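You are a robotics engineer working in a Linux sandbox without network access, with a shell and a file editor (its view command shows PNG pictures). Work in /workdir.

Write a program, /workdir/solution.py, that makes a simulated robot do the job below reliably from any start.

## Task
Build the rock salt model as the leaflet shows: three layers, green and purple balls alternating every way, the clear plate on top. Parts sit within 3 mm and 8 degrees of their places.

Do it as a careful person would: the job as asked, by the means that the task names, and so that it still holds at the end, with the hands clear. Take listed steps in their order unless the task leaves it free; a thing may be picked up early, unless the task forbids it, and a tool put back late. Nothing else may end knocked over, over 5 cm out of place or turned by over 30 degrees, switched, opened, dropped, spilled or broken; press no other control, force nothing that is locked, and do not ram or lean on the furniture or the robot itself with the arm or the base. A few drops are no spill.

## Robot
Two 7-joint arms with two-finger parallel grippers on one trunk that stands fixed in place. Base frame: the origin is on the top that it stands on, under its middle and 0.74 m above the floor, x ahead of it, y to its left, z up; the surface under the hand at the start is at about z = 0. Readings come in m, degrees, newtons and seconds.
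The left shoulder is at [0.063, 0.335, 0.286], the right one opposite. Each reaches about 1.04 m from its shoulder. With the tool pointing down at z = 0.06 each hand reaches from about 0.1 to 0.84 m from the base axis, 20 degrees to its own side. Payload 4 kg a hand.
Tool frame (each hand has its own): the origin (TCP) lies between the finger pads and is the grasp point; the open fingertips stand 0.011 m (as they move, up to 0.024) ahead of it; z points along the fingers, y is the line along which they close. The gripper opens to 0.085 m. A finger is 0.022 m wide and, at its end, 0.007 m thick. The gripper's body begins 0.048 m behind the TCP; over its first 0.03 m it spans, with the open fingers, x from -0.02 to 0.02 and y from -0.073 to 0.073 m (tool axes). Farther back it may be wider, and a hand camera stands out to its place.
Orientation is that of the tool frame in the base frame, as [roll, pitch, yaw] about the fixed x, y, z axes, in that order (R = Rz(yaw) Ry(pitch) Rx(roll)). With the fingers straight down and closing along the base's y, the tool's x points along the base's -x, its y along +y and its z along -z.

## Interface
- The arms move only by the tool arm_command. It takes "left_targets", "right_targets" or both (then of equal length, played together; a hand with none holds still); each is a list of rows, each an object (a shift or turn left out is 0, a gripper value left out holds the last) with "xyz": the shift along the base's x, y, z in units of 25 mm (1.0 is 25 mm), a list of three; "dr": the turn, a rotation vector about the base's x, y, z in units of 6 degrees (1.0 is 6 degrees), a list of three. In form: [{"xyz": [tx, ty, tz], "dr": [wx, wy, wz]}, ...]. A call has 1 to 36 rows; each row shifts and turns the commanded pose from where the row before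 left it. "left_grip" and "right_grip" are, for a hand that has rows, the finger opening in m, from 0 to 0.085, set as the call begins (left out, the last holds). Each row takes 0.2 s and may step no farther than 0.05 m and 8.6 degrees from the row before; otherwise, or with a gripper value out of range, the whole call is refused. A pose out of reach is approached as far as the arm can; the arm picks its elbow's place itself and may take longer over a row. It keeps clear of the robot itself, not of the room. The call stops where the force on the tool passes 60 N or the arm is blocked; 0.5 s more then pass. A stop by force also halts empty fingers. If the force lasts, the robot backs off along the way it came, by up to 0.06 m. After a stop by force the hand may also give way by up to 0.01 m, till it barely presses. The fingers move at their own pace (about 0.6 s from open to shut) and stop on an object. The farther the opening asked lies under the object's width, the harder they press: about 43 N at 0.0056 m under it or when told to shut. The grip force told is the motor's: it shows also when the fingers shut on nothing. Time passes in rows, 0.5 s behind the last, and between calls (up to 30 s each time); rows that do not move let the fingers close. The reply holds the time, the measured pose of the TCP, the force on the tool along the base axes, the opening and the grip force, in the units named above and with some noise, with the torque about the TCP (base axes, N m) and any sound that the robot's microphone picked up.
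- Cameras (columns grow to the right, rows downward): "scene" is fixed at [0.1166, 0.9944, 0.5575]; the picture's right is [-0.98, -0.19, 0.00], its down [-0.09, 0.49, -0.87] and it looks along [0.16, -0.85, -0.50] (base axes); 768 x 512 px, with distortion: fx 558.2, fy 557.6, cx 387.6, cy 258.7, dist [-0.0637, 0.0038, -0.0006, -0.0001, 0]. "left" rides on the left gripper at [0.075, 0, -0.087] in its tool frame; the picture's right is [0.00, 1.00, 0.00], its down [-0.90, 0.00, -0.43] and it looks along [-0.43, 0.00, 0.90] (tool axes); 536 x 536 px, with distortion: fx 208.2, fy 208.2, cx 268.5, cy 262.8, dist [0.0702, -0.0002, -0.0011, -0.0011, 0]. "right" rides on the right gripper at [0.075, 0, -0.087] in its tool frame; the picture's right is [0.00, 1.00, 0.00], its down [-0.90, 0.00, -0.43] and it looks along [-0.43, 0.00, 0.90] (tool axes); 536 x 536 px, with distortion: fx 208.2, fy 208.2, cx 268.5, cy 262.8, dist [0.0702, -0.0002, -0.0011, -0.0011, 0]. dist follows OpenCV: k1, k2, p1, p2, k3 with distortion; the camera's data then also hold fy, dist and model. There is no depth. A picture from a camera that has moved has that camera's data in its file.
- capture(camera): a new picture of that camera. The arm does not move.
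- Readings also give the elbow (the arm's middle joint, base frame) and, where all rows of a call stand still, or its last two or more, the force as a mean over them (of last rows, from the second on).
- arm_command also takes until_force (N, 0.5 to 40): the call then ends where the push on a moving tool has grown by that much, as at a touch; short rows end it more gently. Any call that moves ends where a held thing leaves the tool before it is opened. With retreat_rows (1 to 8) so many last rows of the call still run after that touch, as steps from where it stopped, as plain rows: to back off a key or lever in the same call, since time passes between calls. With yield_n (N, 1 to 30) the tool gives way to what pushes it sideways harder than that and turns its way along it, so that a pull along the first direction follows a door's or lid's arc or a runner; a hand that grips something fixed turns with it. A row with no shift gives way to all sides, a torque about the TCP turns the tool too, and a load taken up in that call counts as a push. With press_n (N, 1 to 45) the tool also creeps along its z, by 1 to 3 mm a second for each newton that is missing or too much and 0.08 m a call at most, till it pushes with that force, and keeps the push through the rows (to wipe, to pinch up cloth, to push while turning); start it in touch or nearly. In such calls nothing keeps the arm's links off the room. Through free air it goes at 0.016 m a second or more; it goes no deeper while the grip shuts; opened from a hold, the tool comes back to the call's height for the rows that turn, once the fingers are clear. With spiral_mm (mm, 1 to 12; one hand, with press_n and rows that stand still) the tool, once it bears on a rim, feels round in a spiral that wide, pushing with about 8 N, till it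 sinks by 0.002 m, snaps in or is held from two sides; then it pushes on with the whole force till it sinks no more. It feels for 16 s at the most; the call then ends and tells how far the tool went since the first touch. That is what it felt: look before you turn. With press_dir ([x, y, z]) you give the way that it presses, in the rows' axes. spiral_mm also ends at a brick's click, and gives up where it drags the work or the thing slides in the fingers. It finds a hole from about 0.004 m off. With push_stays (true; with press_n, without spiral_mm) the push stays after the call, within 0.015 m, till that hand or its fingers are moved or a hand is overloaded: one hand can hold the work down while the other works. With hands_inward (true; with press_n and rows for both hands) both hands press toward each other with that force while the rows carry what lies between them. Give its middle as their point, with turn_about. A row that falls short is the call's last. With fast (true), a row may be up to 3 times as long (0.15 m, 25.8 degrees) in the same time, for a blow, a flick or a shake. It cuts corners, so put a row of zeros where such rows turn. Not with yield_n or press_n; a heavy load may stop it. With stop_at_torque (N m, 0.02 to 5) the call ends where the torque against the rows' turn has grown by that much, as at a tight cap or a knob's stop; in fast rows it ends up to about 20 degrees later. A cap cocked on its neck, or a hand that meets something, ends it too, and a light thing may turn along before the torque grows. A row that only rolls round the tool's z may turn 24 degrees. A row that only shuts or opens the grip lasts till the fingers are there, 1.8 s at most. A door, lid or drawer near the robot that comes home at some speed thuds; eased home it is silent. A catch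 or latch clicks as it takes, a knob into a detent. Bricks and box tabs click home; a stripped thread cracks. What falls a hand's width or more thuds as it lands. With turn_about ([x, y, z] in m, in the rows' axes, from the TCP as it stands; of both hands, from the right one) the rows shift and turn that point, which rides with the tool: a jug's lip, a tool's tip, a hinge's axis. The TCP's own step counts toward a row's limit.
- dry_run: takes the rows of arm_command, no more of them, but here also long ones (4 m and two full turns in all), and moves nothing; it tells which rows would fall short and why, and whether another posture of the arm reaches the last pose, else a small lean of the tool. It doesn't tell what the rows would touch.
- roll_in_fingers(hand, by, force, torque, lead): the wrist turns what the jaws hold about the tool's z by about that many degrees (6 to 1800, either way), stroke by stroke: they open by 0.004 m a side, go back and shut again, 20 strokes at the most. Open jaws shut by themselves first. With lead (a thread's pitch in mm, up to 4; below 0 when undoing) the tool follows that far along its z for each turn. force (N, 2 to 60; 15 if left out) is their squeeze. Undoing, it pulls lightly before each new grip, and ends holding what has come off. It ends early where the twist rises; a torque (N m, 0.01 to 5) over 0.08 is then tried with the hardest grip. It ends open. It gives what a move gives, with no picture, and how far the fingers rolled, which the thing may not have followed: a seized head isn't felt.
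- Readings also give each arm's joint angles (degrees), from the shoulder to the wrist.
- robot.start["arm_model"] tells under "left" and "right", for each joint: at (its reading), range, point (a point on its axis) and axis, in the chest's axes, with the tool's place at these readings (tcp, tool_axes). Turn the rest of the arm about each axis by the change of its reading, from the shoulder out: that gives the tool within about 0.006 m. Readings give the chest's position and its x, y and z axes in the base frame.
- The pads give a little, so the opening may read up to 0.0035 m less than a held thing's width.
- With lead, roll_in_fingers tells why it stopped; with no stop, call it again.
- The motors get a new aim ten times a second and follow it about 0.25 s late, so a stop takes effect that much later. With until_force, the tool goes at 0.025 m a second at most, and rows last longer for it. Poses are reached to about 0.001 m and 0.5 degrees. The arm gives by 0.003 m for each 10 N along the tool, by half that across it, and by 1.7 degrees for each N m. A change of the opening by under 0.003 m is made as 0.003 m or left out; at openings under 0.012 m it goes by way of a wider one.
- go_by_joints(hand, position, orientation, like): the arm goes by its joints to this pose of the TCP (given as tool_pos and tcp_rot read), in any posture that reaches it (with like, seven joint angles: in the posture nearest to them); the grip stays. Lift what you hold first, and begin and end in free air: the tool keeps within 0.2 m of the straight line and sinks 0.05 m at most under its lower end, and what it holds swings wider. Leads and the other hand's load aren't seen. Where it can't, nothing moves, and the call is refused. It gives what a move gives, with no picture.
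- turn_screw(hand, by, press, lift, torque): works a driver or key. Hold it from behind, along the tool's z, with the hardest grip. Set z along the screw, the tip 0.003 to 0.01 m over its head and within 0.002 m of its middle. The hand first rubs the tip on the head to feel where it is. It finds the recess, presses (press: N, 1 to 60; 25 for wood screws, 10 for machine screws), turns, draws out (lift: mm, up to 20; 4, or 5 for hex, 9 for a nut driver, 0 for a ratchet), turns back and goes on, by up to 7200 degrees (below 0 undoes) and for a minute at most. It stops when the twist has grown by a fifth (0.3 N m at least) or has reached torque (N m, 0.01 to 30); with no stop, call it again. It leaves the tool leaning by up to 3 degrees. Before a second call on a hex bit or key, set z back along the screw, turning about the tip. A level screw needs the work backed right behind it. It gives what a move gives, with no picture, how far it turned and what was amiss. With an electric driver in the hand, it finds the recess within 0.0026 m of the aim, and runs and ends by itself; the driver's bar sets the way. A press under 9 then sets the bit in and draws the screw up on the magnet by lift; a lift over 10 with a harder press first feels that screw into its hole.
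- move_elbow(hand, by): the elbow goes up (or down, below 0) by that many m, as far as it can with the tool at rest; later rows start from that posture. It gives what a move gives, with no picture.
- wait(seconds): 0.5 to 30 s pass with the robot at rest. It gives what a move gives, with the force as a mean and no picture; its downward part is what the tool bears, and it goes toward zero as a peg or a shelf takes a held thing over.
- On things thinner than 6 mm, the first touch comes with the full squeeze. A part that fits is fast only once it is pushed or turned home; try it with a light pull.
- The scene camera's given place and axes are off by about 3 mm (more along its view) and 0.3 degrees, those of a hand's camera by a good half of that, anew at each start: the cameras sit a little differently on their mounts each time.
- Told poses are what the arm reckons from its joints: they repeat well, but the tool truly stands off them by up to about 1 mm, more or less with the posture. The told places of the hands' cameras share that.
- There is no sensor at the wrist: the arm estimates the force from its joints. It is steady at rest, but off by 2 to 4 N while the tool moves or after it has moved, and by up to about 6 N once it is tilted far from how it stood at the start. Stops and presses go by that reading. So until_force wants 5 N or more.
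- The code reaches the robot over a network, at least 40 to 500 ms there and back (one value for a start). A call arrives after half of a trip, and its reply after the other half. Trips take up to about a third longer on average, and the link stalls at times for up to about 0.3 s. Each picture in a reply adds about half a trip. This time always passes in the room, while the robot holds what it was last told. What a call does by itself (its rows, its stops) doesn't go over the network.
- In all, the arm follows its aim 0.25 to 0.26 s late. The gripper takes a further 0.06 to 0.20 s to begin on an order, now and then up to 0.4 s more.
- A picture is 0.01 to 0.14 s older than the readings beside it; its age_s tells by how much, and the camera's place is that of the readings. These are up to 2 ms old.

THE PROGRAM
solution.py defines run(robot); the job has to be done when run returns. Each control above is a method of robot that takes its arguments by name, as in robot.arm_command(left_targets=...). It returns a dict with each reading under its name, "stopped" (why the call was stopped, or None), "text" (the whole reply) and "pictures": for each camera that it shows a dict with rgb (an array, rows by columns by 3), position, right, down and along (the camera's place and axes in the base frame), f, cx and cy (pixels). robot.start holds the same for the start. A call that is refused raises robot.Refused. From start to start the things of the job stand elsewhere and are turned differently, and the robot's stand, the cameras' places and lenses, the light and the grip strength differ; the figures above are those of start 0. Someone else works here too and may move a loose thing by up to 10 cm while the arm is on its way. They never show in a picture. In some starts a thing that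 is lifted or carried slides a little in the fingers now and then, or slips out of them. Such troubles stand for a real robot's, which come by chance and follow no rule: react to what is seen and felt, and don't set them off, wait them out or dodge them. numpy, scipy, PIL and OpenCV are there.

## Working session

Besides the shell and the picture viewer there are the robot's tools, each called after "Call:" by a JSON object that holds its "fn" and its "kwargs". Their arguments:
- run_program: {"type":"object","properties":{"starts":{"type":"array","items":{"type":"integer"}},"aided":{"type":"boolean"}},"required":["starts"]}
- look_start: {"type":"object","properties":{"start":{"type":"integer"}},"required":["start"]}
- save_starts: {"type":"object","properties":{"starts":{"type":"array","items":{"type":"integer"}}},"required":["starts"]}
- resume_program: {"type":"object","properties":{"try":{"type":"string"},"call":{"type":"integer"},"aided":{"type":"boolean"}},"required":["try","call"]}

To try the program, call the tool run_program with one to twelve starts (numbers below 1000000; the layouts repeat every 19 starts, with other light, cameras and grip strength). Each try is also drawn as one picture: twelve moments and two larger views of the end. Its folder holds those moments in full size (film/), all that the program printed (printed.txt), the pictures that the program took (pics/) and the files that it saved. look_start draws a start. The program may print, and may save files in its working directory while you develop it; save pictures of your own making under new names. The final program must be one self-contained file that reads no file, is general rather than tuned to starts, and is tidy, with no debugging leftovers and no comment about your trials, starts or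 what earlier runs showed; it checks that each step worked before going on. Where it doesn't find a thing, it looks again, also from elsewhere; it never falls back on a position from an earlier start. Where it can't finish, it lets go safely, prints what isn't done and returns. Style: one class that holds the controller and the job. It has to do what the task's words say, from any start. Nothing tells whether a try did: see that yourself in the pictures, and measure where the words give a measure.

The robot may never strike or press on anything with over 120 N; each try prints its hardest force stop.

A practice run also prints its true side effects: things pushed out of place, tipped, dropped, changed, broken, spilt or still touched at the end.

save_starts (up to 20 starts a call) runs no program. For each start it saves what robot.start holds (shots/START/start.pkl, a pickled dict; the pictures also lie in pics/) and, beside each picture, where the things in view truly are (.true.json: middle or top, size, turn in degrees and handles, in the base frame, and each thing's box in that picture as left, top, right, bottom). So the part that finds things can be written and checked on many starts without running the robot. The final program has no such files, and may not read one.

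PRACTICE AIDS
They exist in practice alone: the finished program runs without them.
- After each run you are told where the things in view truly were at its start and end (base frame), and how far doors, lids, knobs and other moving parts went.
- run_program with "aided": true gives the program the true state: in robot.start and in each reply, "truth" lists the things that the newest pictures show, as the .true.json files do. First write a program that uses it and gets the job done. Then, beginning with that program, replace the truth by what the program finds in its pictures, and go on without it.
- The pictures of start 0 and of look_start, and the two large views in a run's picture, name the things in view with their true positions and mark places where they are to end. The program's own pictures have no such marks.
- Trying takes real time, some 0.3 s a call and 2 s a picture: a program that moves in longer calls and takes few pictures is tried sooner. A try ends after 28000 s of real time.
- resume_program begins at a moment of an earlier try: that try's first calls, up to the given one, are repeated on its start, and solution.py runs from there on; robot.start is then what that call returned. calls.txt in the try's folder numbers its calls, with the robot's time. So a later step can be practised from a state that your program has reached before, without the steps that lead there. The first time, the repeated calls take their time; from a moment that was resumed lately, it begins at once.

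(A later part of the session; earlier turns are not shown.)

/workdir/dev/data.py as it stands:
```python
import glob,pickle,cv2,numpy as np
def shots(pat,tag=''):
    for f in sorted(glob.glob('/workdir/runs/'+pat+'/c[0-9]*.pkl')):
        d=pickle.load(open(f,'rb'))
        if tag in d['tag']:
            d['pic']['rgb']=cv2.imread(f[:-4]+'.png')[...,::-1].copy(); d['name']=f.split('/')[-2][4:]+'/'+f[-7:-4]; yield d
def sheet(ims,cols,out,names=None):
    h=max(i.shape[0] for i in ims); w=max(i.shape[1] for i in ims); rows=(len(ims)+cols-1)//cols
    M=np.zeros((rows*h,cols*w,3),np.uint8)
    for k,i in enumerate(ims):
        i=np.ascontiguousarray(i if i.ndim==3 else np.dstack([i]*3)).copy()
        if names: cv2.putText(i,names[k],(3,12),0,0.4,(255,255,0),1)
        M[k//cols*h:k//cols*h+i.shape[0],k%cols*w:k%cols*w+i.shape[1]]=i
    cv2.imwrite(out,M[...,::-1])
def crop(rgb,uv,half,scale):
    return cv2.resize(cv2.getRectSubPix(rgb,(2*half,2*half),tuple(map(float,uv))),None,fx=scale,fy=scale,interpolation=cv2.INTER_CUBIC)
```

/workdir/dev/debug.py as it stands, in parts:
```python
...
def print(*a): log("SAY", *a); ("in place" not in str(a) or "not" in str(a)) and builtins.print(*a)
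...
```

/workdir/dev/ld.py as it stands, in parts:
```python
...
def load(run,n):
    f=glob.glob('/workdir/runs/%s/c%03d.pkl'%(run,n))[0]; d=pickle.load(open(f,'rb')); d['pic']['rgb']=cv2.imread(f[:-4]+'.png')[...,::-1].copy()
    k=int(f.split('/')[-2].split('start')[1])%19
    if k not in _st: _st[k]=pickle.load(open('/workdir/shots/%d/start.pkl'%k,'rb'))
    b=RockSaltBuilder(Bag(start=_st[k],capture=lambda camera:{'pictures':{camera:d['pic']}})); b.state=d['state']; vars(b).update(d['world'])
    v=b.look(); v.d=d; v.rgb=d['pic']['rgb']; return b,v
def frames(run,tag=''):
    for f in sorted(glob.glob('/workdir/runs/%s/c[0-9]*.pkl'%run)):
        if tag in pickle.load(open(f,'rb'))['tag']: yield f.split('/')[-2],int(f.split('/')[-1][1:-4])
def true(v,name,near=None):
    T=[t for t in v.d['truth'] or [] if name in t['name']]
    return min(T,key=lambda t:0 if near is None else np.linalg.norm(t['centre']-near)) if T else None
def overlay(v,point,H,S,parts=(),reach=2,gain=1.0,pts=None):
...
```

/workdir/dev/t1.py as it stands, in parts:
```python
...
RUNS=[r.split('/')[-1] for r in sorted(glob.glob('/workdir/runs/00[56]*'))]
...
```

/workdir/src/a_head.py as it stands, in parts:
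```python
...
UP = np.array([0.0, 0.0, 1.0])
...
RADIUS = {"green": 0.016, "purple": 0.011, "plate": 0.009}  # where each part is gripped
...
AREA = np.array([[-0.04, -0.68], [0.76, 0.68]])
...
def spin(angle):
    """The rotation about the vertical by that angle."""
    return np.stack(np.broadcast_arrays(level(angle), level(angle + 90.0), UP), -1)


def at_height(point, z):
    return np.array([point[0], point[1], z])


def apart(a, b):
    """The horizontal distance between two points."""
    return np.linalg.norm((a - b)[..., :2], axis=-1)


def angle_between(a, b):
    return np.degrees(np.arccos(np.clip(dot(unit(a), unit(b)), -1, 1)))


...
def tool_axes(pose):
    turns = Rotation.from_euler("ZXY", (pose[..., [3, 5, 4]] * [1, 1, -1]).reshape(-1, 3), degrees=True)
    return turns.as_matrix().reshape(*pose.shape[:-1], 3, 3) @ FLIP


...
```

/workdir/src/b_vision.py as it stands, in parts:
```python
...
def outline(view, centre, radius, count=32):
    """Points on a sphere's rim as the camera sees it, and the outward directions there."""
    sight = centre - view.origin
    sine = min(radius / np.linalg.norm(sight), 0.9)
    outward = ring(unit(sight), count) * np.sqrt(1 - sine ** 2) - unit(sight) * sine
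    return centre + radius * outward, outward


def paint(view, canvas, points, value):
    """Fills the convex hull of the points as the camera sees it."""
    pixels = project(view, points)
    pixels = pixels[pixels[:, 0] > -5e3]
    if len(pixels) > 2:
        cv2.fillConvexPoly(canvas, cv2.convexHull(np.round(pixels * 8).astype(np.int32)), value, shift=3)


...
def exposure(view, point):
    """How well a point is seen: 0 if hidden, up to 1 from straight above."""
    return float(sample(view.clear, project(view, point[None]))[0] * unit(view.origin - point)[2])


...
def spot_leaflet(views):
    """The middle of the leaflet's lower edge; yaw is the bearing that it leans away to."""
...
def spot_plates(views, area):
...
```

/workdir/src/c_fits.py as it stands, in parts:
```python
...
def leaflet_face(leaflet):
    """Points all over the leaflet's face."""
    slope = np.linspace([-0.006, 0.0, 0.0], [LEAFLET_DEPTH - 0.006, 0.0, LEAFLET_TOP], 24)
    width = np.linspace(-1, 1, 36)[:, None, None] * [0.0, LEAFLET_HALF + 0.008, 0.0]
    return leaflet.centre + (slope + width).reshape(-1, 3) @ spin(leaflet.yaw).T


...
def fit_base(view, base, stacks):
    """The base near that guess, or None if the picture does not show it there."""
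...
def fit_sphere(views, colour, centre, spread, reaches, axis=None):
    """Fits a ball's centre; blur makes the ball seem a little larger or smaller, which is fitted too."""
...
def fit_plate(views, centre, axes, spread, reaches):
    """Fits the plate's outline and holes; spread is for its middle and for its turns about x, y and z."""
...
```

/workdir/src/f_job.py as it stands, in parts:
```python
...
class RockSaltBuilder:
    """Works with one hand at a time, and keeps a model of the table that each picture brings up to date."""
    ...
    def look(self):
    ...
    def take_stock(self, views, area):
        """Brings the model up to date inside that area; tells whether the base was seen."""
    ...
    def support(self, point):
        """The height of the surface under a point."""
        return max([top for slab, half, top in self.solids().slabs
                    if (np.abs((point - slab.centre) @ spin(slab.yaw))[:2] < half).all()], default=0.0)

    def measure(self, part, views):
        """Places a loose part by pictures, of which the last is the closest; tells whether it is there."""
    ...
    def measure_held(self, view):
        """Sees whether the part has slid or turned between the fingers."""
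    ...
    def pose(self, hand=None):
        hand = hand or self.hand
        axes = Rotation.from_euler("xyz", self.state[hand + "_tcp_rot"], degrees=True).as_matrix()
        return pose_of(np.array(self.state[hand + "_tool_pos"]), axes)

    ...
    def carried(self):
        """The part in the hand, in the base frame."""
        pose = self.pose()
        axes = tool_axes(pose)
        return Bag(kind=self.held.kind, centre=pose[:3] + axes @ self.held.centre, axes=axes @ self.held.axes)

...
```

```bash
cd /workdir && sed -n '/^PICK/,$p' runs/007_start3/log.txt | sed -n 1,75p | cut -c1-220
```

```text
PICK {part={kind=green centre=[0.2320 0.1021 0.0220] ax=[0. 0. 1.]} hand=right pose=[0.2320 0.1021 0.0340 300.0 0.0000 0.0000] cost=0.068} [0 0 0 0]
  #29 t103 r m 4 [0.2320 0.1021 0.2300 -60.0 0.0000 0.0000] err [-0.5  0.4 -0.2] [0.3 0.  0.2] F [0.4, -1.0, -0.7] w 0.0436 J [  76   25   12   89   -5   66 -123] de 0.02 
  #30 pic 13
base True {centre=[0.3582 0.0677 0.0000] yaw=173.422}
measure False {kind=plate centre=[0.3060 0.0161 0.0200] ax=[0. 0. 1.]} true-est [  -2.  -397.1   -6. ] tilt 0
measure False {kind=plate centre=[0.1820 0.0581 0.0000] ax=[0. 0. 1.]} true-est [ 122.  -439.1   14. ] tilt 0
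measure True {kind=green centre=[0.2276 0.1051 0.0220] ax=[0. 0. 1.]} true-est [ 0.4 -2.1  0. ] tilt 0
  #31 t106 r m 4 [0.2276 0.1051 0.0990 -60.0 0.0000 0.0000] err [ 0.4 -1.   0.2] [-0.1  0.2  0. ] F [0.4, 0.6, -0.3] w 0.0436 J [  75   35   10  100   -8   46 -122] de 0.02 
  #32 pic 14
measure True {kind=green centre=[0.2271 0.1053 0.0220] ax=[0. 0. 1.]} true-est [ 0.9 -2.3  0. ] tilt 0
  #33 t109 r m 1 [0.2271 0.1053 0.0990 -60.0 0.0000 0.0000] err [-0.2  0.3  0. ] [-0.2 -0.2 -0.3] F [-0.1, -0.6, 0.3] w 0.0436 J [  75   35   10  100   -8   46 -122] de 0.02 
  #34 t113 r c 14 [0.2271 0.1053 0.0340 -60.0 0.0000 0.0000] err [0.2 0.3 0.6] [-0.1 -0.1  0.2] F [-0.4, -0.8, -0.7] w 0.0436 J [  75   42    9  102  -10   36 -120] de 0.02 
  #35 pic 15
measure True {kind=green centre=[0.2272 0.1053 0.0220] ax=[0. 0. 1.]} true-est [ 0.8 -2.3  0. ] tilt 0
  #36 t115 r m 1 [0.2272 0.1053 0.0340 -60.0 0.0000 0.0000] err [ 0.2  0.4 -0.4] [0.2 0.1 0. ] F [-0.5, -1.1, -0.4] w 0.0436 J [  75   42    9  102  -10   36 -120] de 0.02 
  #37 t117 r m 1 [0.2272 0.1053 0.0340 -60.0 0.0000 0.0000] err [-0.2 -0.7  0.7] [0.2 0.1 0. ] F [-0.2, -0.6, -0.6] w 0.0436 J [  75   42    9  102  -10   36 -120] de 0.02 
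  #38 t118 r m 1 [0.2272 0.1053 0.0340 -60.0 0.0000 0.0000] err [-1.   0.4 -0.6] [-0.3  0.2  0. ] F [0.1, -1.2, -0.1] w 0.0436 J [  75   42    9  102  -10   36 -121] de 0.02 
  #39 t120 r m 1 [0.2262 0.1057 0.0334 -60.3 0.2000 0.0000] err [0.  0.  0.1] [ 0.  -0.1  0. ] F [-0.2, -0.9, -0.3] w 0.0312 J [  75   42    9  102  -10   36 -121] de 0.02 
hold {kind=green centre=[0.0008 -0.0007 0.0115] ax=[ 0. -0. -1.]}
  #40 t122 r m 3 [0.2262 0.1057 0.0535 -60.3 0.1000 0.0000] err [ 0.1  0.1 -0.1] [0.  0.  0.1] F [0.1, -2.1, -2.3] w 0.0312 J [  75   40   10  102  -10   39 -121] de 0.02 
  #41 t124 r m 6 [0.2263 0.1058 0.2300 -60.3 0.1000 0.1000] err [ 0.2 -0.3  0.7] [-0.   0.1 -0.1] F [0.9, -0.8, -1.1] w 0.0312 J [  78   25   13   89   -6   67 -124] de 0.02 
plan_install {kind=green rod=2 turn=225 pose=[0.3819 0.0866 0.1240 38.4 0.1000 0.0000]}
  #42 t129 r m 15 [0.3819 0.0866 0.2145 38.4 0.1000 0.0000] err [ 1.  -0.7 -0.9] [-0.  -0.3  0.1] F [0.4, -1.0, -1.7] w 0.0312 J [ 47  34  -9  77   5  69 -18] de 0.03 
  #43 pic 16
held {kind=green centre=[0.0011 -0.0010 0.0133] ax=[ 0. -0. -1.]} true-est [1.9 0.6 1.7] tilt 0
base True {centre=[0.3586 0.0669 0.0000] yaw=173.457}
  #44 t131 r m 1 [0.3828 0.0848 0.2163 38.5 0.1000 0.0000] err [-0.2  0.5 -0.1] [-0.1 -0.3  0.1] F [0.6, -1.0, -2.4] w 0.0312 J [ 47  34  -9  77   5  70 -18] de 0.03 
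  #45 t133 r m 1 [0.3828 0.0848 0.2163 38.5 0.1000 0.0000] err [ 0.4 -0.4  0.9] [-0.1  0.4 -0. ] F [0.1, -1.0, -1.6] w 0.0312 J [ 47  34  -9  78   6  69 -18] de 0.03 
  #46 t134 r m 1 [0.3828 0.0848 0.2163 38.5 0.1000 0.0000] err [-0.9  0.  -0.9] [-0.1  0.  -0.3] F [0.1, -1.2, -1.2] w 0.0312 J [ 47  34  -9  77   6  69 -18] de 0.03 
  #47 t140 r c 23 [0.3828 0.0848 0.1240 38.5 0.1000 0.0000] err [-1.8 -0.9 -0.3] [ 0.  -0.3 -0.1] F [-2.9, -5.1, 0.6] w 0.0312 J [ 47  40  -9  85   7  56 -19] de 0.03 
  #48 pic 17
thread [0. 0. 0.]
  #49 t143 r m 1 [0.3810 0.0839 0.1237 38.5 -0.2000 -0.1000] err [-0.2  0.  -1. ] [0. 0. 0.] F [0.2, -1.5, -1.0] w 0.0432 J [ 47  40  -9  85   7  56 -19] de 0.03 
  #50 t145 r m 3 [0.3808 0.0839 0.1527 38.5 -0.2000 -0.1000] err [1.7 1.  0.9] [-0.   0.1 -0. ] F [0.3, -0.4, -1.1] w 0.0432 J [ 47  38  -9  83   6  60 -18] de 0.03 
  #51 t147 r m 3 [0.3808 0.0839 0.2300 38.5 -0.2000 -0.1000] err [-0.2  0.4  0.4] [-0.   0.1 -0. ] F [0.3, -1.2, 0.3] w 0.0432 J [ 47  33  -9  76   6  72 -18] de 0.03 
  #52 t148 r m 2 [0.4199 0.1150 0.2300 38.5 -0.2000 -0.1000] err [ 0.2 -0.2 -0.2] [-0.  -0.2  0.4] F [-0.5, -1.5, -0.7] w 0.0848 J [ 46  40  -9  63   6  77 -16] de 0.03 
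  #53 pic 18
shows_more 0.94
SAY green: in place
PICK {part={kind=green centre=[0.3794 0.2115 0.0220] ax=[0. 0. 1.]} hand=right pose=[0.3794 0.2115 0.0340 30.0 0.0000 0.0000] cost=0.075} [0 0 1 0]
  #54 t152 r m 3 [0.3794 0.2115 0.2300 30.0 0.0000 0.0000] err [-0.1  0.1 -0.2] [ 0.3 -0.1 -0.1] F [0.6, -0.6, -0.4] w 0.0436 J [ 57  49  -6  46   5  86 -31] de 0.02 
  #55 pic 19
base True {centre=[0.3594 0.0674 0.0000] yaw=173.474}
measure False {kind=plate centre=[0.3894 0.1035 0.0200] ax=[0. 0. 1.]} true-est [ -85.4 -484.5   -6. ] tilt 0
measure False {kind=plate centre=[0.3494 0.1335 0.0200] ax=[0. 0. 1.]} true-est [ -45.4 -514.5   -6. ] tilt 0
measure False {kind=plate centre=[0.4234 0.0815 0.0200] ax=[0. 0. 1.]} true-est [-119.4 -462.5   -6. ] tilt 0
measure False {kind=plate centre=[0.3014 0.3815 0.0000] ax=[0. 0. 1.]} true-est [   2.6 -762.5   14. ] tilt 0
measure False {kind=plate centre=[0.1894 0.0575 0.0000] ax=[0. 0. 1.]} true-est [ 114.6 -438.5   14. ] tilt 0
measure True {kind=green centre=[0.3790 0.2072 0.0220] ax=[0. 0. 1.]} true-est [ 1.  -0.2  0. ] tilt 0
  #56 t156 r m 4 [0.3790 0.2072 0.1025 30.0 0.0000 0.0000] err [-0.1 -0.3  0.3] [-0.2  0.4 -0.2] F [-1.1, -0.9, 0.5] w 0.0436 J [ 57  53  -6  61   6  66 -33] de 0.02 
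  #57 pic 20
measure True {kind=green centre=[0.3787 0.2079 0.0220] ax=[0. 0. 1.]} true-est [ 1.3 -0.9 -0. ] tilt 0
  #58 t159 r m 1 [0.3787 0.2079 0.1025 30.0 0.0000 0.0000] err [ 0.1  0.3 -0.6] [-0.2  0.1  0.2] F [-0.4, -0.8, -0.2] w 0.0436 J [ 57  54  -6  60   5  66 -32] de 0.02 
  #59 t162 r c 13 [0.3787 0.2079 0.0375 30.0 0.0000 0.0000] err [ 0.1 -0.  -0. ] [ 0.3 -0.2 -0.2] F [0.1, -0.5, -0.9] w 0.0436 J [ 57  58  -6  63   6  60 -32] de 0.02 
  #60 pic 21
measure True {kind=green centre=[0.3790 0.2076 0.0220] ax=[0. 0. 1.]} true-est [ 1.  -0.6  0. ] tilt 0
  #61 t166 r m 1 [0.3788 0.2079 0.0375 30.3 -0.2000 -0.2000] err [0.  0.  0.1] [0. 0. 0.] F [0.0, -0.3, -0.8] w 0.0312 J [ 57  58  -6  63   6  60 -32] de 0.02 
hold {kind=green centre=[0.0001 0.0003 0.0156] ax=[-0.  0. -1.]}
  #62 t167 r m 2 [0.3788 0.2079 0.0576 30.3 -0.2000 -0.2000] err [-0.1  0.3  0.4] [-0.   0.   0.1] F [0.6, -0.6, -1.4] w 0.0312 J [ 57  57  -6  62   6  62 -32] de 0.02 
  #63 t169 r m 5 [0.3787 0.2082 0.2300 30.3 -0.2000 -0.1000] err [-0.7 -0.4 -0.4] [ 0.  -0.1 -0.1] F [0.3, -0.6, -1.9] w 0.0312 J [ 57  48  -6  47   5  85 -31] de 0.02 
plan_install {kind=green rod=0 turn=225 pose=[0.3350 0.0480 0.1240 38.5 -0.2000 -0.2000]}
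  #64 t171 r m 5 [0.3350 0.0480 0.2186 38.5 -0.2000 -0.2000] err [ 0.4 -0.  -0.1] [0.  0.1 0.1] F [-0.3, -0.8, -0.2] w 0.0312 J [ 48  27 -10  89   5  65 -20] de 0.03 
  #65 pic 22
held {kind=green centre=[-0.0004 -0.0013 0.0168] ax=[-0.  0. -1.]} true-est [1.7 0.3 1.3] tilt 0
base True {centre=[0.3588 0.0668 0.0000] yaw=173.450}
  #66 t174 r m 1 [0.3356 0.0468 0.2198 38.4 -0.2000 -0.2000] err [ 0.7 -0.2 -0.3] [0.2 0.1 0.1] F [-0.9, -0.8, -0.8] w 0.0312 J [ 47  26 -10  89   5  65 -19] de 0.03 
  #67 t175 r m 1 [0.3356 0.0468 0.2198 38.4 -0.2000 -0.2000] err [-0.1  0.3 -0.3] [-0.1 -0.2  0. ] F [-1.2, -1.3, -1.0] w 0.0312 J [ 48  27 -10  89   5  65 -20] de 0.03 
  #68 t177 r m 1 [0.3356 0.0468 0.2198 38.4 -0.2000 -0.2000] err [-0.1  0.4 -0.2] [-0.1 -0.2  0. ] F [-0.9, -1.0, -0.9] w 0.0312 J [ 48  27 -10  89   5  65 -20] de 0.03 
  #69 t182 r c 24 [0.3356 0.0468 0.1240 38.4 -0.2000 -0.2000] err [-1.2 -0.4  0.6] [0.5 0.2 0.1] F [-3.1, -3.5, 0.3] w 0.0312 J [ 48  33  -9  98   6  50 -21] de 0.03 
  #70 pic 23
thread [0. 0. 0.]
  #71 t185 r m 1 [0.3344 0.0464 0.1246 38.9 -0.0000 -0.1000] err [1.2 0.6 0. ] [0. 0. 0.] F [-0.1, -1.0, 0.0] w 0.0432 J [ 48  33  -9  98   6  50 -21] de 0.03 
  #72 t187 r m 4 [0.3356 0.0470 0.1546 38.9 0.0000 -0.1000] err [-0.2 -0.1 -0.7] [0.  0.1 0.1] F [0.0, -0.9, -1.1] w 0.0432 J [ 48  31  -9  96   6  54 -20] de 0.03 
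  #73 t189 r m 3 [0.3356 0.0470 0.2300 38.9 -0.0000 -0.1000] err [-0.2 -0.1  0.8] [0.  0.1 0.1] F [1.2, -1.1, -0.4] w 0.0432 J [ 47  26 -10  88   5  66 -19] de 0.03 
  #74 t190 r m 2 [0.3745 0.0784 0.2300 38.9 0.0000 -0.1000] err [ 0.5  0.1 -0.4] [-0.3 -0.1 -0.2] F [-0.8, -0.4, -1.0] w 0.0852 J [ 47  32  -9  78   6  71 -18] de 0.03 
```

```bash
cd /workdir && sed -n "4350,4380p" runs/007_start2/log.txt | grep -v "measure False" | cut -c1-200; echo; sed -n "4625,4680p" runs/007_start2/log.txt | grep -v "measure False" | cut -c1-170 | grep -v "^  #.* m 1 "; grep "^held" runs/007_start2/log.txt | awk '{print $3,$4,$5}' | sed 's/centre=\[//; s/\]//' | python -c "
import sys,numpy as np
a=np.array([list(map(float,l.split())) for l in sys.stdin])*1000
print(len(a)); print(np.percentile(a,[0,1,5,50,95,99,100],axis=0).round(1))"
```

```text
  #2808 t3796 l m 1 [0.4679 0.0248 0.2169 55.7 0.3000 0.6000] err [ 0.  -0.1  0.5] [-0.1 -0.  -0.2] F [-0.6, 1.1, 0.3] w 0.0304 J [ 45  32  14  81  -8  69 -86] de 0.03 
  #2809 t3798 l m 1 [0.4679 0.0248 0.2169 55.7 0.3000 0.6000] err [ 0.1 -0.1  0.4] [-0.1  0.1 -0.2] F [-0.7, 1.1, 0.4] w 0.0304 J [ 45  32  14  81  -8  69 -86] de 0.03 
  #2810 t3799 l m 1 [0.4679 0.0248 0.2169 55.7 0.3000 0.6000] err [ 0.1  0.1 -0.6] [-0.1 -0.1  0.3] F [-1.0, -0.9, -1.2] w 0.0304 J [ 45  32  14  80  -8  69 -86] de 0.03 
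  #2811 t3801 l c 24 [0.4679 0.0248 0.1240 55.7 0.3000 0.6000] err [ 0.7  1.3 68.7] [-0.1  0.   0.3] F [-0.2, 3.2, 1.1] w 0.0304 J [ 45  33  14  83  -8  66 -86] de 0.04 FAIL stopped in row 8 (left han
  #2812 t3802 l m 3 [0.4686 0.0261 0.2163 55.6 0.3000 0.9000] err [-1.3 -0.6 -0.1] [-0.  -0.1 -0.1] F [-0.7, 0.9, -0.4] w 0.0304 J [ 45  32  14  81  -8  69 -86] de 0.03 
MISS [-0.0025  0.0017  0.    ]
  #2813 t3803 l m 1 [0.4704 0.0231 0.2169 55.7 0.3000 0.6000] err [ 0.5 -0.4 -0.4] [ 0.4 -0.1  0.2] F [-0.6, 1.0, 0.2] w 0.0304 J [ 45  32  14  80  -8  70 -86] de 0.03 
  #2814 pic 466
held {kind=green centre=[-0.0013 0.0003 0.0145] ax=[ 0.01 -0.01 -1.  ]} true-est [0.7 2.4 2. ] tilt 0
base True {centre=[0.4521 -0.0036 0.0000] yaw=100.682}
  #2815 t3805 l m 1 [0.4727 0.0216 0.2175 55.7 0.3000 0.6000] err [0.1 0.3 0.3] [-0.1  0.1 -0.3] F [-1.0, -1.2, 0.5] w 0.0304 J [ 45  32  14  80  -8  69 -86] de 0.03 
  #2816 t3806 l m 1 [0.4727 0.0216 0.2175 55.7 0.3000 0.6000] err [-0.3 -0.5  0.2] [-0.1 -0.1  0.2] F [-1.3, -0.5, -0.1] w 0.0304 J [ 45  33  14  79  -8  70 -86] de 0.03 
  #2817 t3807 l m 1 [0.4727 0.0216 0.2175 55.7 0.3000 0.6000] err [-0.   0.5  0.6] [-0.1  0.1 -0.3] F [-1.7, -0.4, 0.2] w 0.0304 J [ 45  32  14  80  -8  69 -86] de 0.03 
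  #2818 t3809 l c 24 [0.4727 0.0216 0.1240 55.7 0.3000 0.6000] err [ 1.5  0.5 66.6] [-0.1  0.1 -0.4] F [0.3, -0.2, 2.5] w 0.0304 J [ 45  34  14  82  -8  65 -86] de 0.04 FAIL stopped in row 9 (left han
  #2819 t3811 l c 23 [0.4742 0.0221 0.1240 55.7 0.3000 0.6000] err [-0.4 -0.4 66.9] [-0.1 -0.  -0.4] F [1.3, -0.3, 1.5] w 0.0304 J [ 45  34  14  82  -8  65 -86] de 0.04 FAIL stopped in row 4 (left han
  #2820 t3812 l c 23 [0.4738 0.0217 0.1240 55.7 0.3000 0.6000] err [ 0.4  0.1 66.6] [-0.1 -0.  -0.3] F [1.5, 0.4, 1.5] w 0.0304 J [ 45  34  14  82  -8  65 -86] de 0.04 FAIL stopped in row 3 (left hand
  #2821 t3813 l m 3 [0.4742 0.0218 0.2181 55.6 0.3000 0.3000] err [-1.6 -0.1 -0.1] [0.  0.  0.1] F [-0.8, 0.0, -0.1] w 0.0304 J [ 45  32  14  80  -8  69 -86] de 0.03 
MISS [ 0.0025 -0.0017  0.    ]
plan_put_down {yaw=60.000 rest=0 pose=[0.4505 0.1512 0.0360 60.0 0.3000 0.6000]}
  #2822 t3815 l m 4 [0.4505 0.1512 0.2300 60.0 0.3000 0.6000] err [ 0.2  0.2 -0.1] [ 0.1 -0.1  0.3] F [-1.1, -1.0, -0.3] w 0.0304 J [ 36  21  17  95  -6  65 -78] de 0.03 
  #2823 pic 467
held {kind=green centre=[-0.0005 0.0007 0.0141] ax=[ 0.01 -0.01 -1.  ]} true-est [0.1 2.2 1.2] tilt 1
base True {centre=[0.4532 -0.0050 0.0000] yaw=101.130}
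plan_put_down {yaw=60.000 rest=0 pose=[0.4497 0.1506 0.0356 60.0 0.3000 0.6000]}
  #2824 t3817 l m 1 [0.4497 0.1506 0.2300 60.0 0.3000 0.6000] err [-0.1  0.3  0.1] [ 0.1 -0.  -0.2] F [-0.7, 0.1, -0.1] w 0.0304 J [ 37  21  17  96  -6  64 -79] de 0.03 
  #2825 t3819 l m 4 [0.4497 0.1506 0.1056 60.0 0.3000 0.6000] err [-0.4 -0.   0.1] [0.  0.  0.1] F [-2.1, 1.5, 0.5] w 0.0304 J [ 35  32  14 106 -10  44 -75] de 0.03 
  #2826 t3822 l c 13 [0.4497 0.1506 0.0436 60.0 0.3000 0.6000] err [ 0.9 -0.7 11.4] [ 0.  -0.  -0.2] F [-1.3, -0.8, 2.6] w 0.0241 J [ 34  37  12 109 -12  36 -73] de 0.03 FAIL stopped in row 13 (left h
  #2827 t3823 l c 10 [0.4497 0.1506 0.0356 60.0 0.3000 0.6000] err [ 0.8 -0.8 20.8] [ 0.  -0.1  0. ] F [-2.6, 0.4, 0.8] w 0.022 J [ 34  37  13 108 -12  36 -74] de 0.04 FAIL stopped in row 3 (left hand
SAY green: not held

  #2983 pic 504
held {kind=green centre=[-0.0015 -0.0000 0.0133] ax=[ 0.   -0.01 -1.  ]} true-est [1.3 2.4 1.5] tilt 1
base True {centre=[0.4511 -0.0038 0.0000] yaw=100.859}
  #2987 t4066 r c 24 [0.4678 0.0206 0.1240 55.9 0.0000 0.3000] err [-0.3 -0.  75.8] [-0.2 -0.3 -0. ] F [1.4, -3.0, 3.3] w 0.0304 J [ 35  37 -10  76   6  69  10] de 0.04 F
  #2988 t4067 r m 2 [0.4675 0.0206 0.2164 55.7 -0.3000 0.3000] err [0.1 0.2 0. ] [0.  0.1 0. ] F [1.7, -1.7, 0.6] w 0.0304 J [ 35  36 -11  74   6  71  10] de 0.03 
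MISS [-0.0017 -0.0025  0.    ]
  #2990 pic 505
held {kind=green centre=[-0.0016 -0.0002 0.0133] ax=[ 0.   -0.01 -1.  ]} true-est [1.7 2.5 2.1] tilt 1
base True {centre=[0.4509 -0.0037 0.0000] yaw=100.792}
  #2993 t4074 r c 24 [0.4670 0.0250 0.1240 55.8 0.0000 0.3000] err [-0.1  1.4 67.9] [ 0.   0.4 -0.1] F [0.5, -0.4, 2.2] w 0.0304 J [ 35  37 -11  76   7  67  10] de 0.04 F
  #2994 t4075 r m 3 [0.4669 0.0264 0.2160 55.8 0.4000 0.2000] err [ 0.2 -1.7 -0.1] [-0.  -0.6  0.4] F [1.6, -3.6, 0.0] w 0.0304 J [ 35  36 -11  73   6  72  10] de 0.03 
MISS [-0.0025  0.0017  0.    ]
  #2996 pic 506
held {kind=green centre=[-0.0016 -0.0001 0.0137] ax=[ 0.   -0.01 -1.  ]} true-est [1.3 2.8 2.1] tilt 1
base True {centre=[0.4511 -0.0037 0.0000] yaw=100.777}
  #3000 t4082 r c 24 [0.4722 0.0215 0.1240 55.8 -0.0000 0.3000] err [ 1.5  1.5 65.8] [ 0.   0.3 -0.4] F [2.4, -2.6, 3.2] w 0.0304 J [ 34  38 -10  76   7  67  10] de 0.04 
  #3001 t4084 r c 22 [0.4737 0.0230 0.1240 55.8 -0.0000 0.3000] err [-0.5 -0.4 66.2] [ 0.   0.4 -0.4] F [2.7, -0.9, 4.2] w 0.0304 J [ 34  37 -10  76   7  67  10] de 0.04 
  #3002 t4085 r c 23 [0.4732 0.0226 0.1240 55.8 -0.0000 0.3000] err [ 0.5 -0.4 66.1] [ 0.   0.2 -0.1] F [2.4, -0.1, 4.4] w 0.0304 J [ 34  38 -11  76   7  67  10] de 0.05 
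  #3003 t4086 r m 3 [0.4737 0.0222 0.2164 55.8 0.2000 0.2000] err [-1.2 -0.2 -0.2] [-0.  -0.1  0. ] F [0.8, -2.3, 1.9] w 0.0304 J [ 34  36 -11  73   6  71  11] de 0.03 
MISS [ 0.0025 -0.0017  0.    ]
plan_put_down {yaw=60.000 rest=0 pose=[0.3010 0.0913 0.0352 60.0 -0.0000 0.3000]}
  #3004 t4088 r m 5 [0.3010 0.0913 0.2300 60.0 -0.0000 0.3000] err [-0.1 -0.3  0.3] [ 0.1 -0.3  0.3] F [1.8, -2.6, 2.0] w 0.0304 J [ 51  29 -14  84   7  68  -6] de 0.04 
  #3005 pic 507
held {kind=green centre=[-0.0016 -0.0002 0.0115] ax=[ 0.   -0.01 -1.  ]} true-est [1.2 2.3 2.2] tilt 1
base True {centre=[0.4461 -0.0056 0.0000] yaw=100.881}
plan_put_down {yaw=60.000 rest=0 pose=[0.3010 0.0913 0.0330 60.0 -0.0000 0.3000]}
  #3007 t4092 r m 4 [0.3010 0.0913 0.1030 60.0 -0.0000 0.3000] err [-0.1 -0.4 -0.7] [-0.3  0.3 -0.1] F [1.7, -2.3, 1.0] w 0.0304 J [ 52  38 -12  95  10  48  -9] de 0.04 
  #3008 t4095 r c 13 [0.3010 0.0913 0.0410 60.0 -0.0000 0.3000] err [ 0.4 -0.4  7.9] [ 0.1  0.  -0.1] F [-0.8, -2.3, 1.9] w 0.029 J [ 53  43 -11  97  11  41 -10] de 0.04 
  #3009 t4096 r c 8 [0.3010 0.0913 0.0330 60.0 -0.0000 0.3000] err [ 0.5 -0.4 15.9] [ 0.1  0.  -0.1] F [-1.2, -2.9, 2.2] w 0.029 J [ 53  43 -11  97  11  41 -10] de 0.04 F
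  #3010 t4098 r m 6 [0.3015 0.0909 0.2300 60.1 -0.0000 0.2000] err [-0.3  0.   0.5] [-0.  -0.2  0.1] F [-0.1, -2.4, 1.4] w 0.0276 J [ 51  29 -15  84   7  68  -6] de 0.04 
plan_put_down {yaw=60.000 rest=0 pose=[0.2710 0.0913 0.0330 60.0 -0.0000 0.3000]}
  #3012 pic 508
held {kind=green centre=[-0.0016 -0.0002 0.0115] ax=[ 0.   -0.01 -1.  ]} true-est [  3.8   6.5 -18. ] tilt 16
base True {centre=[0.4462 -0.0057 0.0000] yaw=100.903}
plan_put_down {yaw=60.000 rest=0 pose=[0.2710 0.0913 0.0330 60.0 -0.0000 0.3000]}
  #3014 t4103 r m 4 [0.2710 0.0913 0.1030 60.0 -0.0000 0.3000] err [-0.3 -0.2 -0.9] [ 0.1 -0.2 -0. ] F [0.3, -2.2, 2.1] w 0.0276 J [ 54  36 -13  98  10  47 -12] de 0.04 
  #3015 t4106 r c 13 [0.2710 0.0913 0.0410 60.0 -0.0000 0.3000] err [ 0.3 -0.4 11.2] [0.  0.2 0.1] F [1.2, -3.1, 3.5] w 0.0276 J [ 55  41 -12 100  12  39 -13] de 0.04 FAI
  #3016 t4108 r c 10 [0.2710 0.0913 0.0330 60.0 -0.0000 0.3000] err [ 0.4 -0.1 19.3] [0.  0.2 0.1] F [1.5, -3.8, 3.6] w 0.0276 J [ 55  41 -12 100  12  39 -13] de 0.05 FAI
671
[[-3.1 -0.7  8.8]
 [-2.6 -0.5  9.5]
 [-2.3 -0.4 10.6]
 [-1.3  0.1 13.1]
 [-0.3  0.5 15. ]
 [ 0.2  0.6 17.1]
 [ 1.3  1.2 21.7]]
```

```bash
cd /workdir && cat dev/t1.py; cat > dev/t3.py <<'EOF'
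# offline survey test: plates
from t1 import *
import sys
exec(open('/workdir/dev/ld.py').read().split('_st={}')[1].join(['_st={}','']))
ims=[];names=[]
for run in RUNS:
    ds=list(shots(run,'survey')); k=int(run.split('start')[1])
    st=pickle.load(open('/workdir/shots/%d/start.pkl'%k,'rb'))
    b=RockSaltBuilder(Bag(start=st)); views=[]
    for d in ds:
        b.state=d['state']; b.hand=d['hand']; b.robot.capture=lambda camera:{'pictures':{camera:d['pic']}}
        v=b.look(); v.d=d; v.rgb=d['pic']['rgb']; views.append(v)
    b.leaflet=spot_leaflet(views)[0]
    for v in views: paint(v,v.clear,leaflet_face(b.leaflet),0)
    T=[t for d in ds for t in d['truth'] if 'plate' in t['name']]
    b.take_stock(views,AREA)
    for place in spot_plates(views,AREA):
        v=max(views,key=lambda v:exposure(v,place.centre))
        p=Bag(kind='plate',centre=at_height(place.centre,b.support(place.centre)),axes=spin(place.yaw))
        fit=fit_plate([v],p.centre,p.axes,[0.005,0.005,1e-5,0.01,0.01,8],(7,4,2))
        e=min([apart(np.array(t['centre']),fit.centre) for t in T],default=9)
        ok=b.measure(p,[v])
        if ok or e<0.02:
            print(run,'TRUE ' if e<0.02 else 'false',ok,'%.2f'%place.score,fit.centre,'sh %.2f n %d'%(fit.share,fit.count))
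            ims.append(overlay(v,fit.centre,40,3)); names.append('%s %s'%(k,e<0.02))
sheet(ims,6,'/tmp/a.png',names)
EOF
python dev/t3.py
```

```text
import sys,time,glob; sys.path.insert(0,'/workdir/dev')
from data import *
exec(''.join(open(f).read() for f in sorted(glob.glob('/workdir/src/[a-e]_*.py'))))
np.set_printoptions(precision=2,suppress=True,linewidth=200)
def V(d):
    h=d['hand']; s=d['state']
    v=make_view(d['pic'],pose_of(s[h+'_tool_pos'],Rotation.from_euler('xyz',s[h+'_tcp_rot'],degrees=True).as_matrix()),s[h+'_width']); v.d=d; v.hand=h
    return v
RUNS=[r.split('/')[-1] for r in sorted(glob.glob('/workdir/runs/00[56]*'))]
def truth(views,name):
    T={}
    for v in views:
        for t in v.d['truth']:
            if name in t['name']: T[tuple(t['centre'])]=t
    return list(T.values())Traceback (most recent call last):
  File "/workdir/dev/t3.py", line 9, in <module>
    b=RockSaltBuilder(Bag(start=st)); views=[]
      ^^^^^^^^^^^^^^^
NameError: name 'RockSaltBuilder' is not defined
```

```bash
cd /workdir && sed -i 's/^from t1 import \*/from ld import */; /^exec(open/d' dev/t3.py && echo "RUNS=[r.split('/')[-1] for r in sorted(glob.glob('/workdir/runs/00[56]*'))]" >> dev/ld.py && python dev/t3.py
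```

```text
005_start1 TRUE  True 0.69 [ 0.13 -0.46 -0.  ] sh 0.93 n 119
006_start0 TRUE  True 1.00 [0.15 0.01 0.  ] sh 0.65 n 83
006_start10 TRUE  True 1.00 [ 0.05 -0.19 -0.  ] sh 0.88 n 112
006_start11 TRUE  True 1.00 [ 0.11  0.01 -0.  ] sh 0.80 n 103
006_start11 false True 0.34 [0.63 0.   0.  ] sh 0.48 n 30
006_start12 TRUE  True 1.00 [ 0.21 -0.32  0.  ] sh 0.82 n 105
006_start13 TRUE  True 0.95 [ 0.42 -0.38  0.  ] sh 0.93 n 119
006_start15 TRUE  True 1.00 [ 0.35 -0.3   0.  ] sh 0.78 n 100
006_start16 TRUE  True 0.33 [ 0.15 -0.44 -0.  ] sh 0.75 n 96
006_start18 TRUE  True 0.98 [ 0.23 -0.48  0.  ] sh 0.77 n 98
006_start2 TRUE  True 1.00 [ 0.4  -0.34  0.  ] sh 0.85 n 109
006_start2 false True 0.32 [ 0.45 -0.    0.02] sh 0.48 n 62
006_start3 TRUE  True 1.00 [ 0.3  -0.38  0.  ] sh 0.85 n 109
006_start3 false True 0.41 [ 0.57 -0.03  0.  ] sh 0.48 n 33
006_start5 TRUE  True 1.00 [ 0.14 -0.19 -0.  ] sh 0.77 n 98
006_start9 TRUE  True 1.00 [ 0.4  -0.36  0.  ] sh 0.82 n 105
```

View /tmp/a.png

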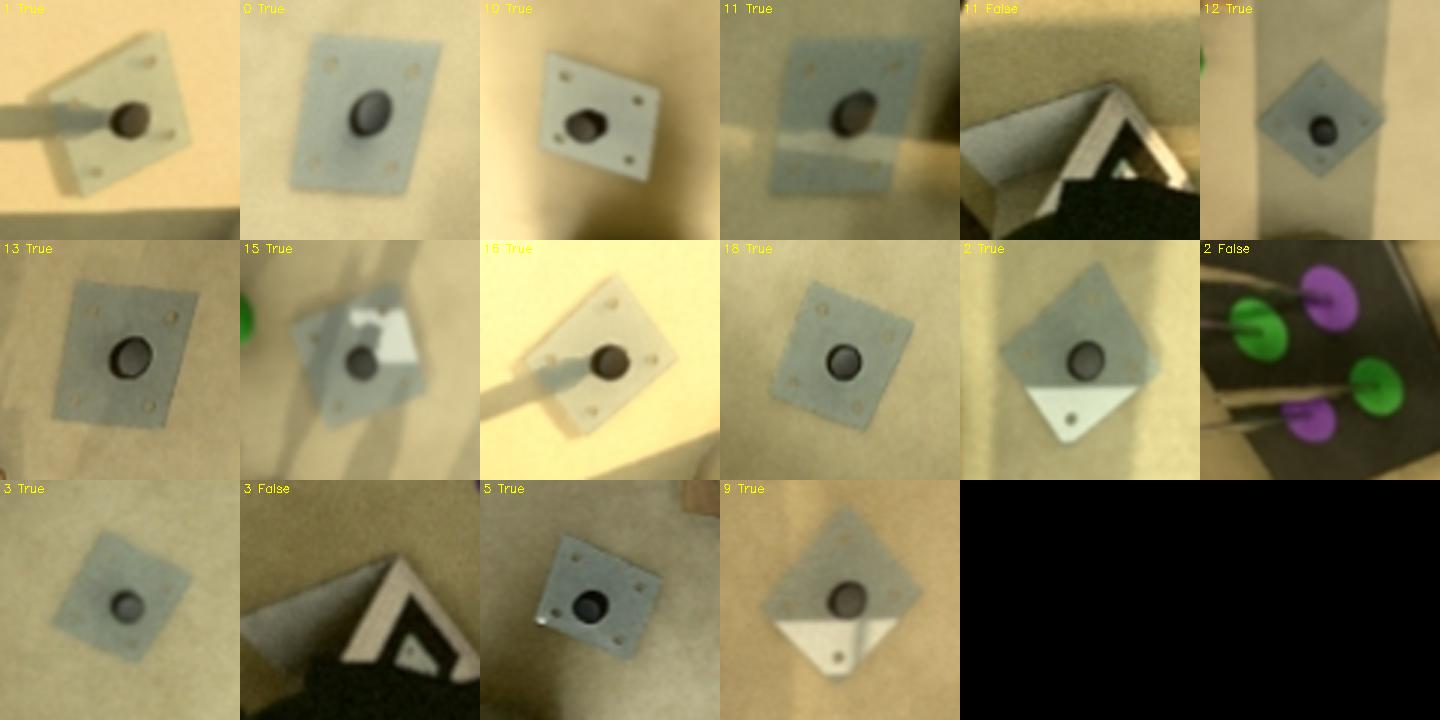

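```bash
cd /workdir && cat > dev/t4.py <<'EOF'
# in-hand errors in the tool frame, relative to the base estimate
from ld import *
import sys
for run in sys.argv[1:]:
  last=-9
  for r,n in frames(run,'install'):
    first=n-last>1; last=n
    if not first: continue
    b,v=load(r,n); t=true(v,'base'); part=b.carried(); tb=true(v,part.kind,part.centre)
    base=fit_base(v,b.base,b.stacks)
    if not base or not tb: print(n,'no base'); continue
    off=at_height(base.centre-t['centre'],0); R=tool_axes(b.pose())
    T=np.array(tb['centre'])+off-(0.0135*UP if part.kind=='plate' else 0)
    e0=R.T@(part.centre-T)*1000
    raw=(fit_sphere([v.near],part.kind,part.centre,[0.003]*3,(10,5,2)) if part.kind!='plate' else fit_plate([v.near], part.centre, part.axes, [0.002, 0.002, 0.003, 3, 3, 3], (9, 4, 2)))
    e1=R.T@(raw.centre-T)*1000
    b.measure_held(v); e2=R.T@(b.carried().centre-T)*1000
    print(run[4:],n,v.hand[0],part.kind[:5],'prior',e0.round(1),'raw',e1.round(1),'sh %.2f'%raw.share,'final',e2.round(1),'tilt',tb['tilt'],'%.0f'%angle_between(b.carried().axes[:,2],UP))
EOF
python dev/t4.py 007_start3 007_start2
```

```text
start3 16 r green prior [-2.4  1.4 -0.1] raw [-2.1  0.3  1.7] sh 0.61 final [-2.1  0.3  1.7] tilt 0 0
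start3 22 r green prior [-1.3  1.2  0.1] raw [-1.8 -0.1  1.3] sh 0.69 final [-1.8 -0.1  1.3] tilt 0 0
start3 28 r purpl prior [1.3 0.3 0.1] raw [-1.2 -0.4  1.3] sh 0.63 final [-1.  -0.4  1. ] tilt 0 0
start3 34 r purpl prior [-2.4 -0.6  0.1] raw [-1.5 -2.3  1.1] sh 0.41 final [-1.5 -2.3  1.1] tilt 0 5
start3 42 r green prior [ 2.5  0.8 -0.1] raw [-0.1  0.1 -0.1] sh 0.48 final [-0.1  0.1 -0.1] tilt 1 0
start3 48 l green prior [ 0.1 -0.4 -0. ] raw [-1.1 -0.2  1.3] sh 0.58 final [-0.3 -0.1  0.3] tilt 1 0
start3 54 l purpl prior [-1.8 -0.4 -0.2] raw [-1.8 -0.4  1.2] sh 0.70 final [-1.8 -0.4  1.2] tilt 0 0
start3 60 l purpl prior [1.1 0.6 0.6] raw [-0.5 -0.5  0.8] sh 0.67 final [-0.5 -0.5  0.8] tilt 0 0
start3 66 l green prior [-1.5 -0.1 -0.1] raw [-0.3  0.   0.5] sh 0.58 final [-0.3  0.   0.5] tilt 0 0
start3 72 l purpl prior [ 1.8 -0.4 -0.1] raw [-0.4 -0.4  1.1] sh 0.61 final [ 0.  -0.4  0.5] tilt 0 0
start3 82 l purpl prior [-1.3 -0.8 -0. ] raw [-1.5 -0.9  0.8] sh 0.71 final [-1.3 -0.9  0.4] tilt 0 0
start3 93 r green prior [-1.4  0.8  0.7] raw [-2.5  0.3  3. ] sh 0.65 final [-1.7  0.2  1.8] tilt 180 0
start3 100 r plate prior [-2.8 -1.8  0.5] raw [-1.5 -0.7 -0.6] sh 0.57 final [-1.5 -0.7 -0.6] tilt 0 0
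start2 16 l purpl prior [-1.2  0.  -5.9] raw [ 0.3  0.5 -1.5] sh 0.59 final [ 0.3  0.5 -1.5] tilt 0 0
start2 23 l purpl prior [-0.5 -0.6  0.1] raw [-2.  -0.   1.5] sh 0.59 final [-1.3 -0.   0.7] tilt 0 0
start2 31 l green prior [-0.8  0.4  0.8] raw [-0.1  0.4  0.2] sh 0.43 final [-0.5  0.4  0.7] tilt 0 0
start2 37 l green prior [-1.  -0.5 -0.7] raw [-1.6 -0.2  0.5] sh 0.77 final [-1.1 -0.2 -0.1] tilt 0 0
start2 43 l green prior [0.5 0.9 0.4] raw [-0.2  0.8  0.8] sh 0.73 final [0.  0.8 0.6] tilt 1 3
start2 49 l green prior [ 0.1 -0.9 -0.1] raw [-2.1 -0.6  1.7] sh 0.71 final [-1.2 -0.6  0.4] tilt 0 0
start2 59 l green prior [-0.3 -1.1 -0.2] raw [-2.  -0.7  1.3] sh 0.80 final [-1.2 -0.7  0.2] tilt 1 0
start2 69 l green prior [-1.  -0.7  3.3] raw [-2.8 -0.5  2.5] sh 0.69 final [-2.8 -0.5  2.5] tilt 0 0
start2 79 l green prior [-0.3 -0.7 -0.3] raw [-2.1 -0.5  1.4] sh 0.76 final [-1.1 -0.6 -0. ] tilt 0 0
start2 89 l green prior [-0.7 -0.9 -0.3] raw [-2.1 -0.3  1.8] sh 0.72 final [-1.  -0.3  0.4] tilt 0 0
start2 99 l green prior [ 0.1 -0.8 -0.1] raw [-1.5 -0.6  1.4] sh 0.70 final [-0.5 -0.6  0.2] tilt 0 0
```

```bash
cd /workdir && cat > dev/t2.py <<'EOF'
from ld import *
ims=[];names=[]
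for run,n in (('007_start3',16),('007_start3',34),('007_start3',42),('007_start3',54),('007_start2',31),('007_start2',69)):
    b,v=load(run,n); part=b.carried(); near=v.near; near.rgb=v.rgb
    f=fit_sphere([near],part.kind,part.centre,[0.003]*3,(10,5,2)); print(f.x[3],f.sigma*1000)
    r=RADIUS[part.kind]+f.x[3]*0.124/208
    ims.append(overlay(near,f.centre,40,6,[(near,*outline(near,f.centre,r,48),part.kind,0.2)],gain=1.3)); names.append(f'{run} {n}')
sheet(ims,3,'/tmp/a.png',names)
EOF
python dev/t2.py
```

```text
-0.04371403404616917 [  0.64   0.55   1.13 233.24]
-0.014328898393338953 [  0.92   0.92   1.66 225.9 ]
-0.04982190100949533 [  0.55   0.66   1.09 233.16]
-0.05779357197209876 [  0.85   0.76   1.57 222.93]
0.029873015640610845 [  0.68   0.63   1.28 234.8 ]
-0.014734720196654914 [  0.53   0.7    1.07 233.89]
```

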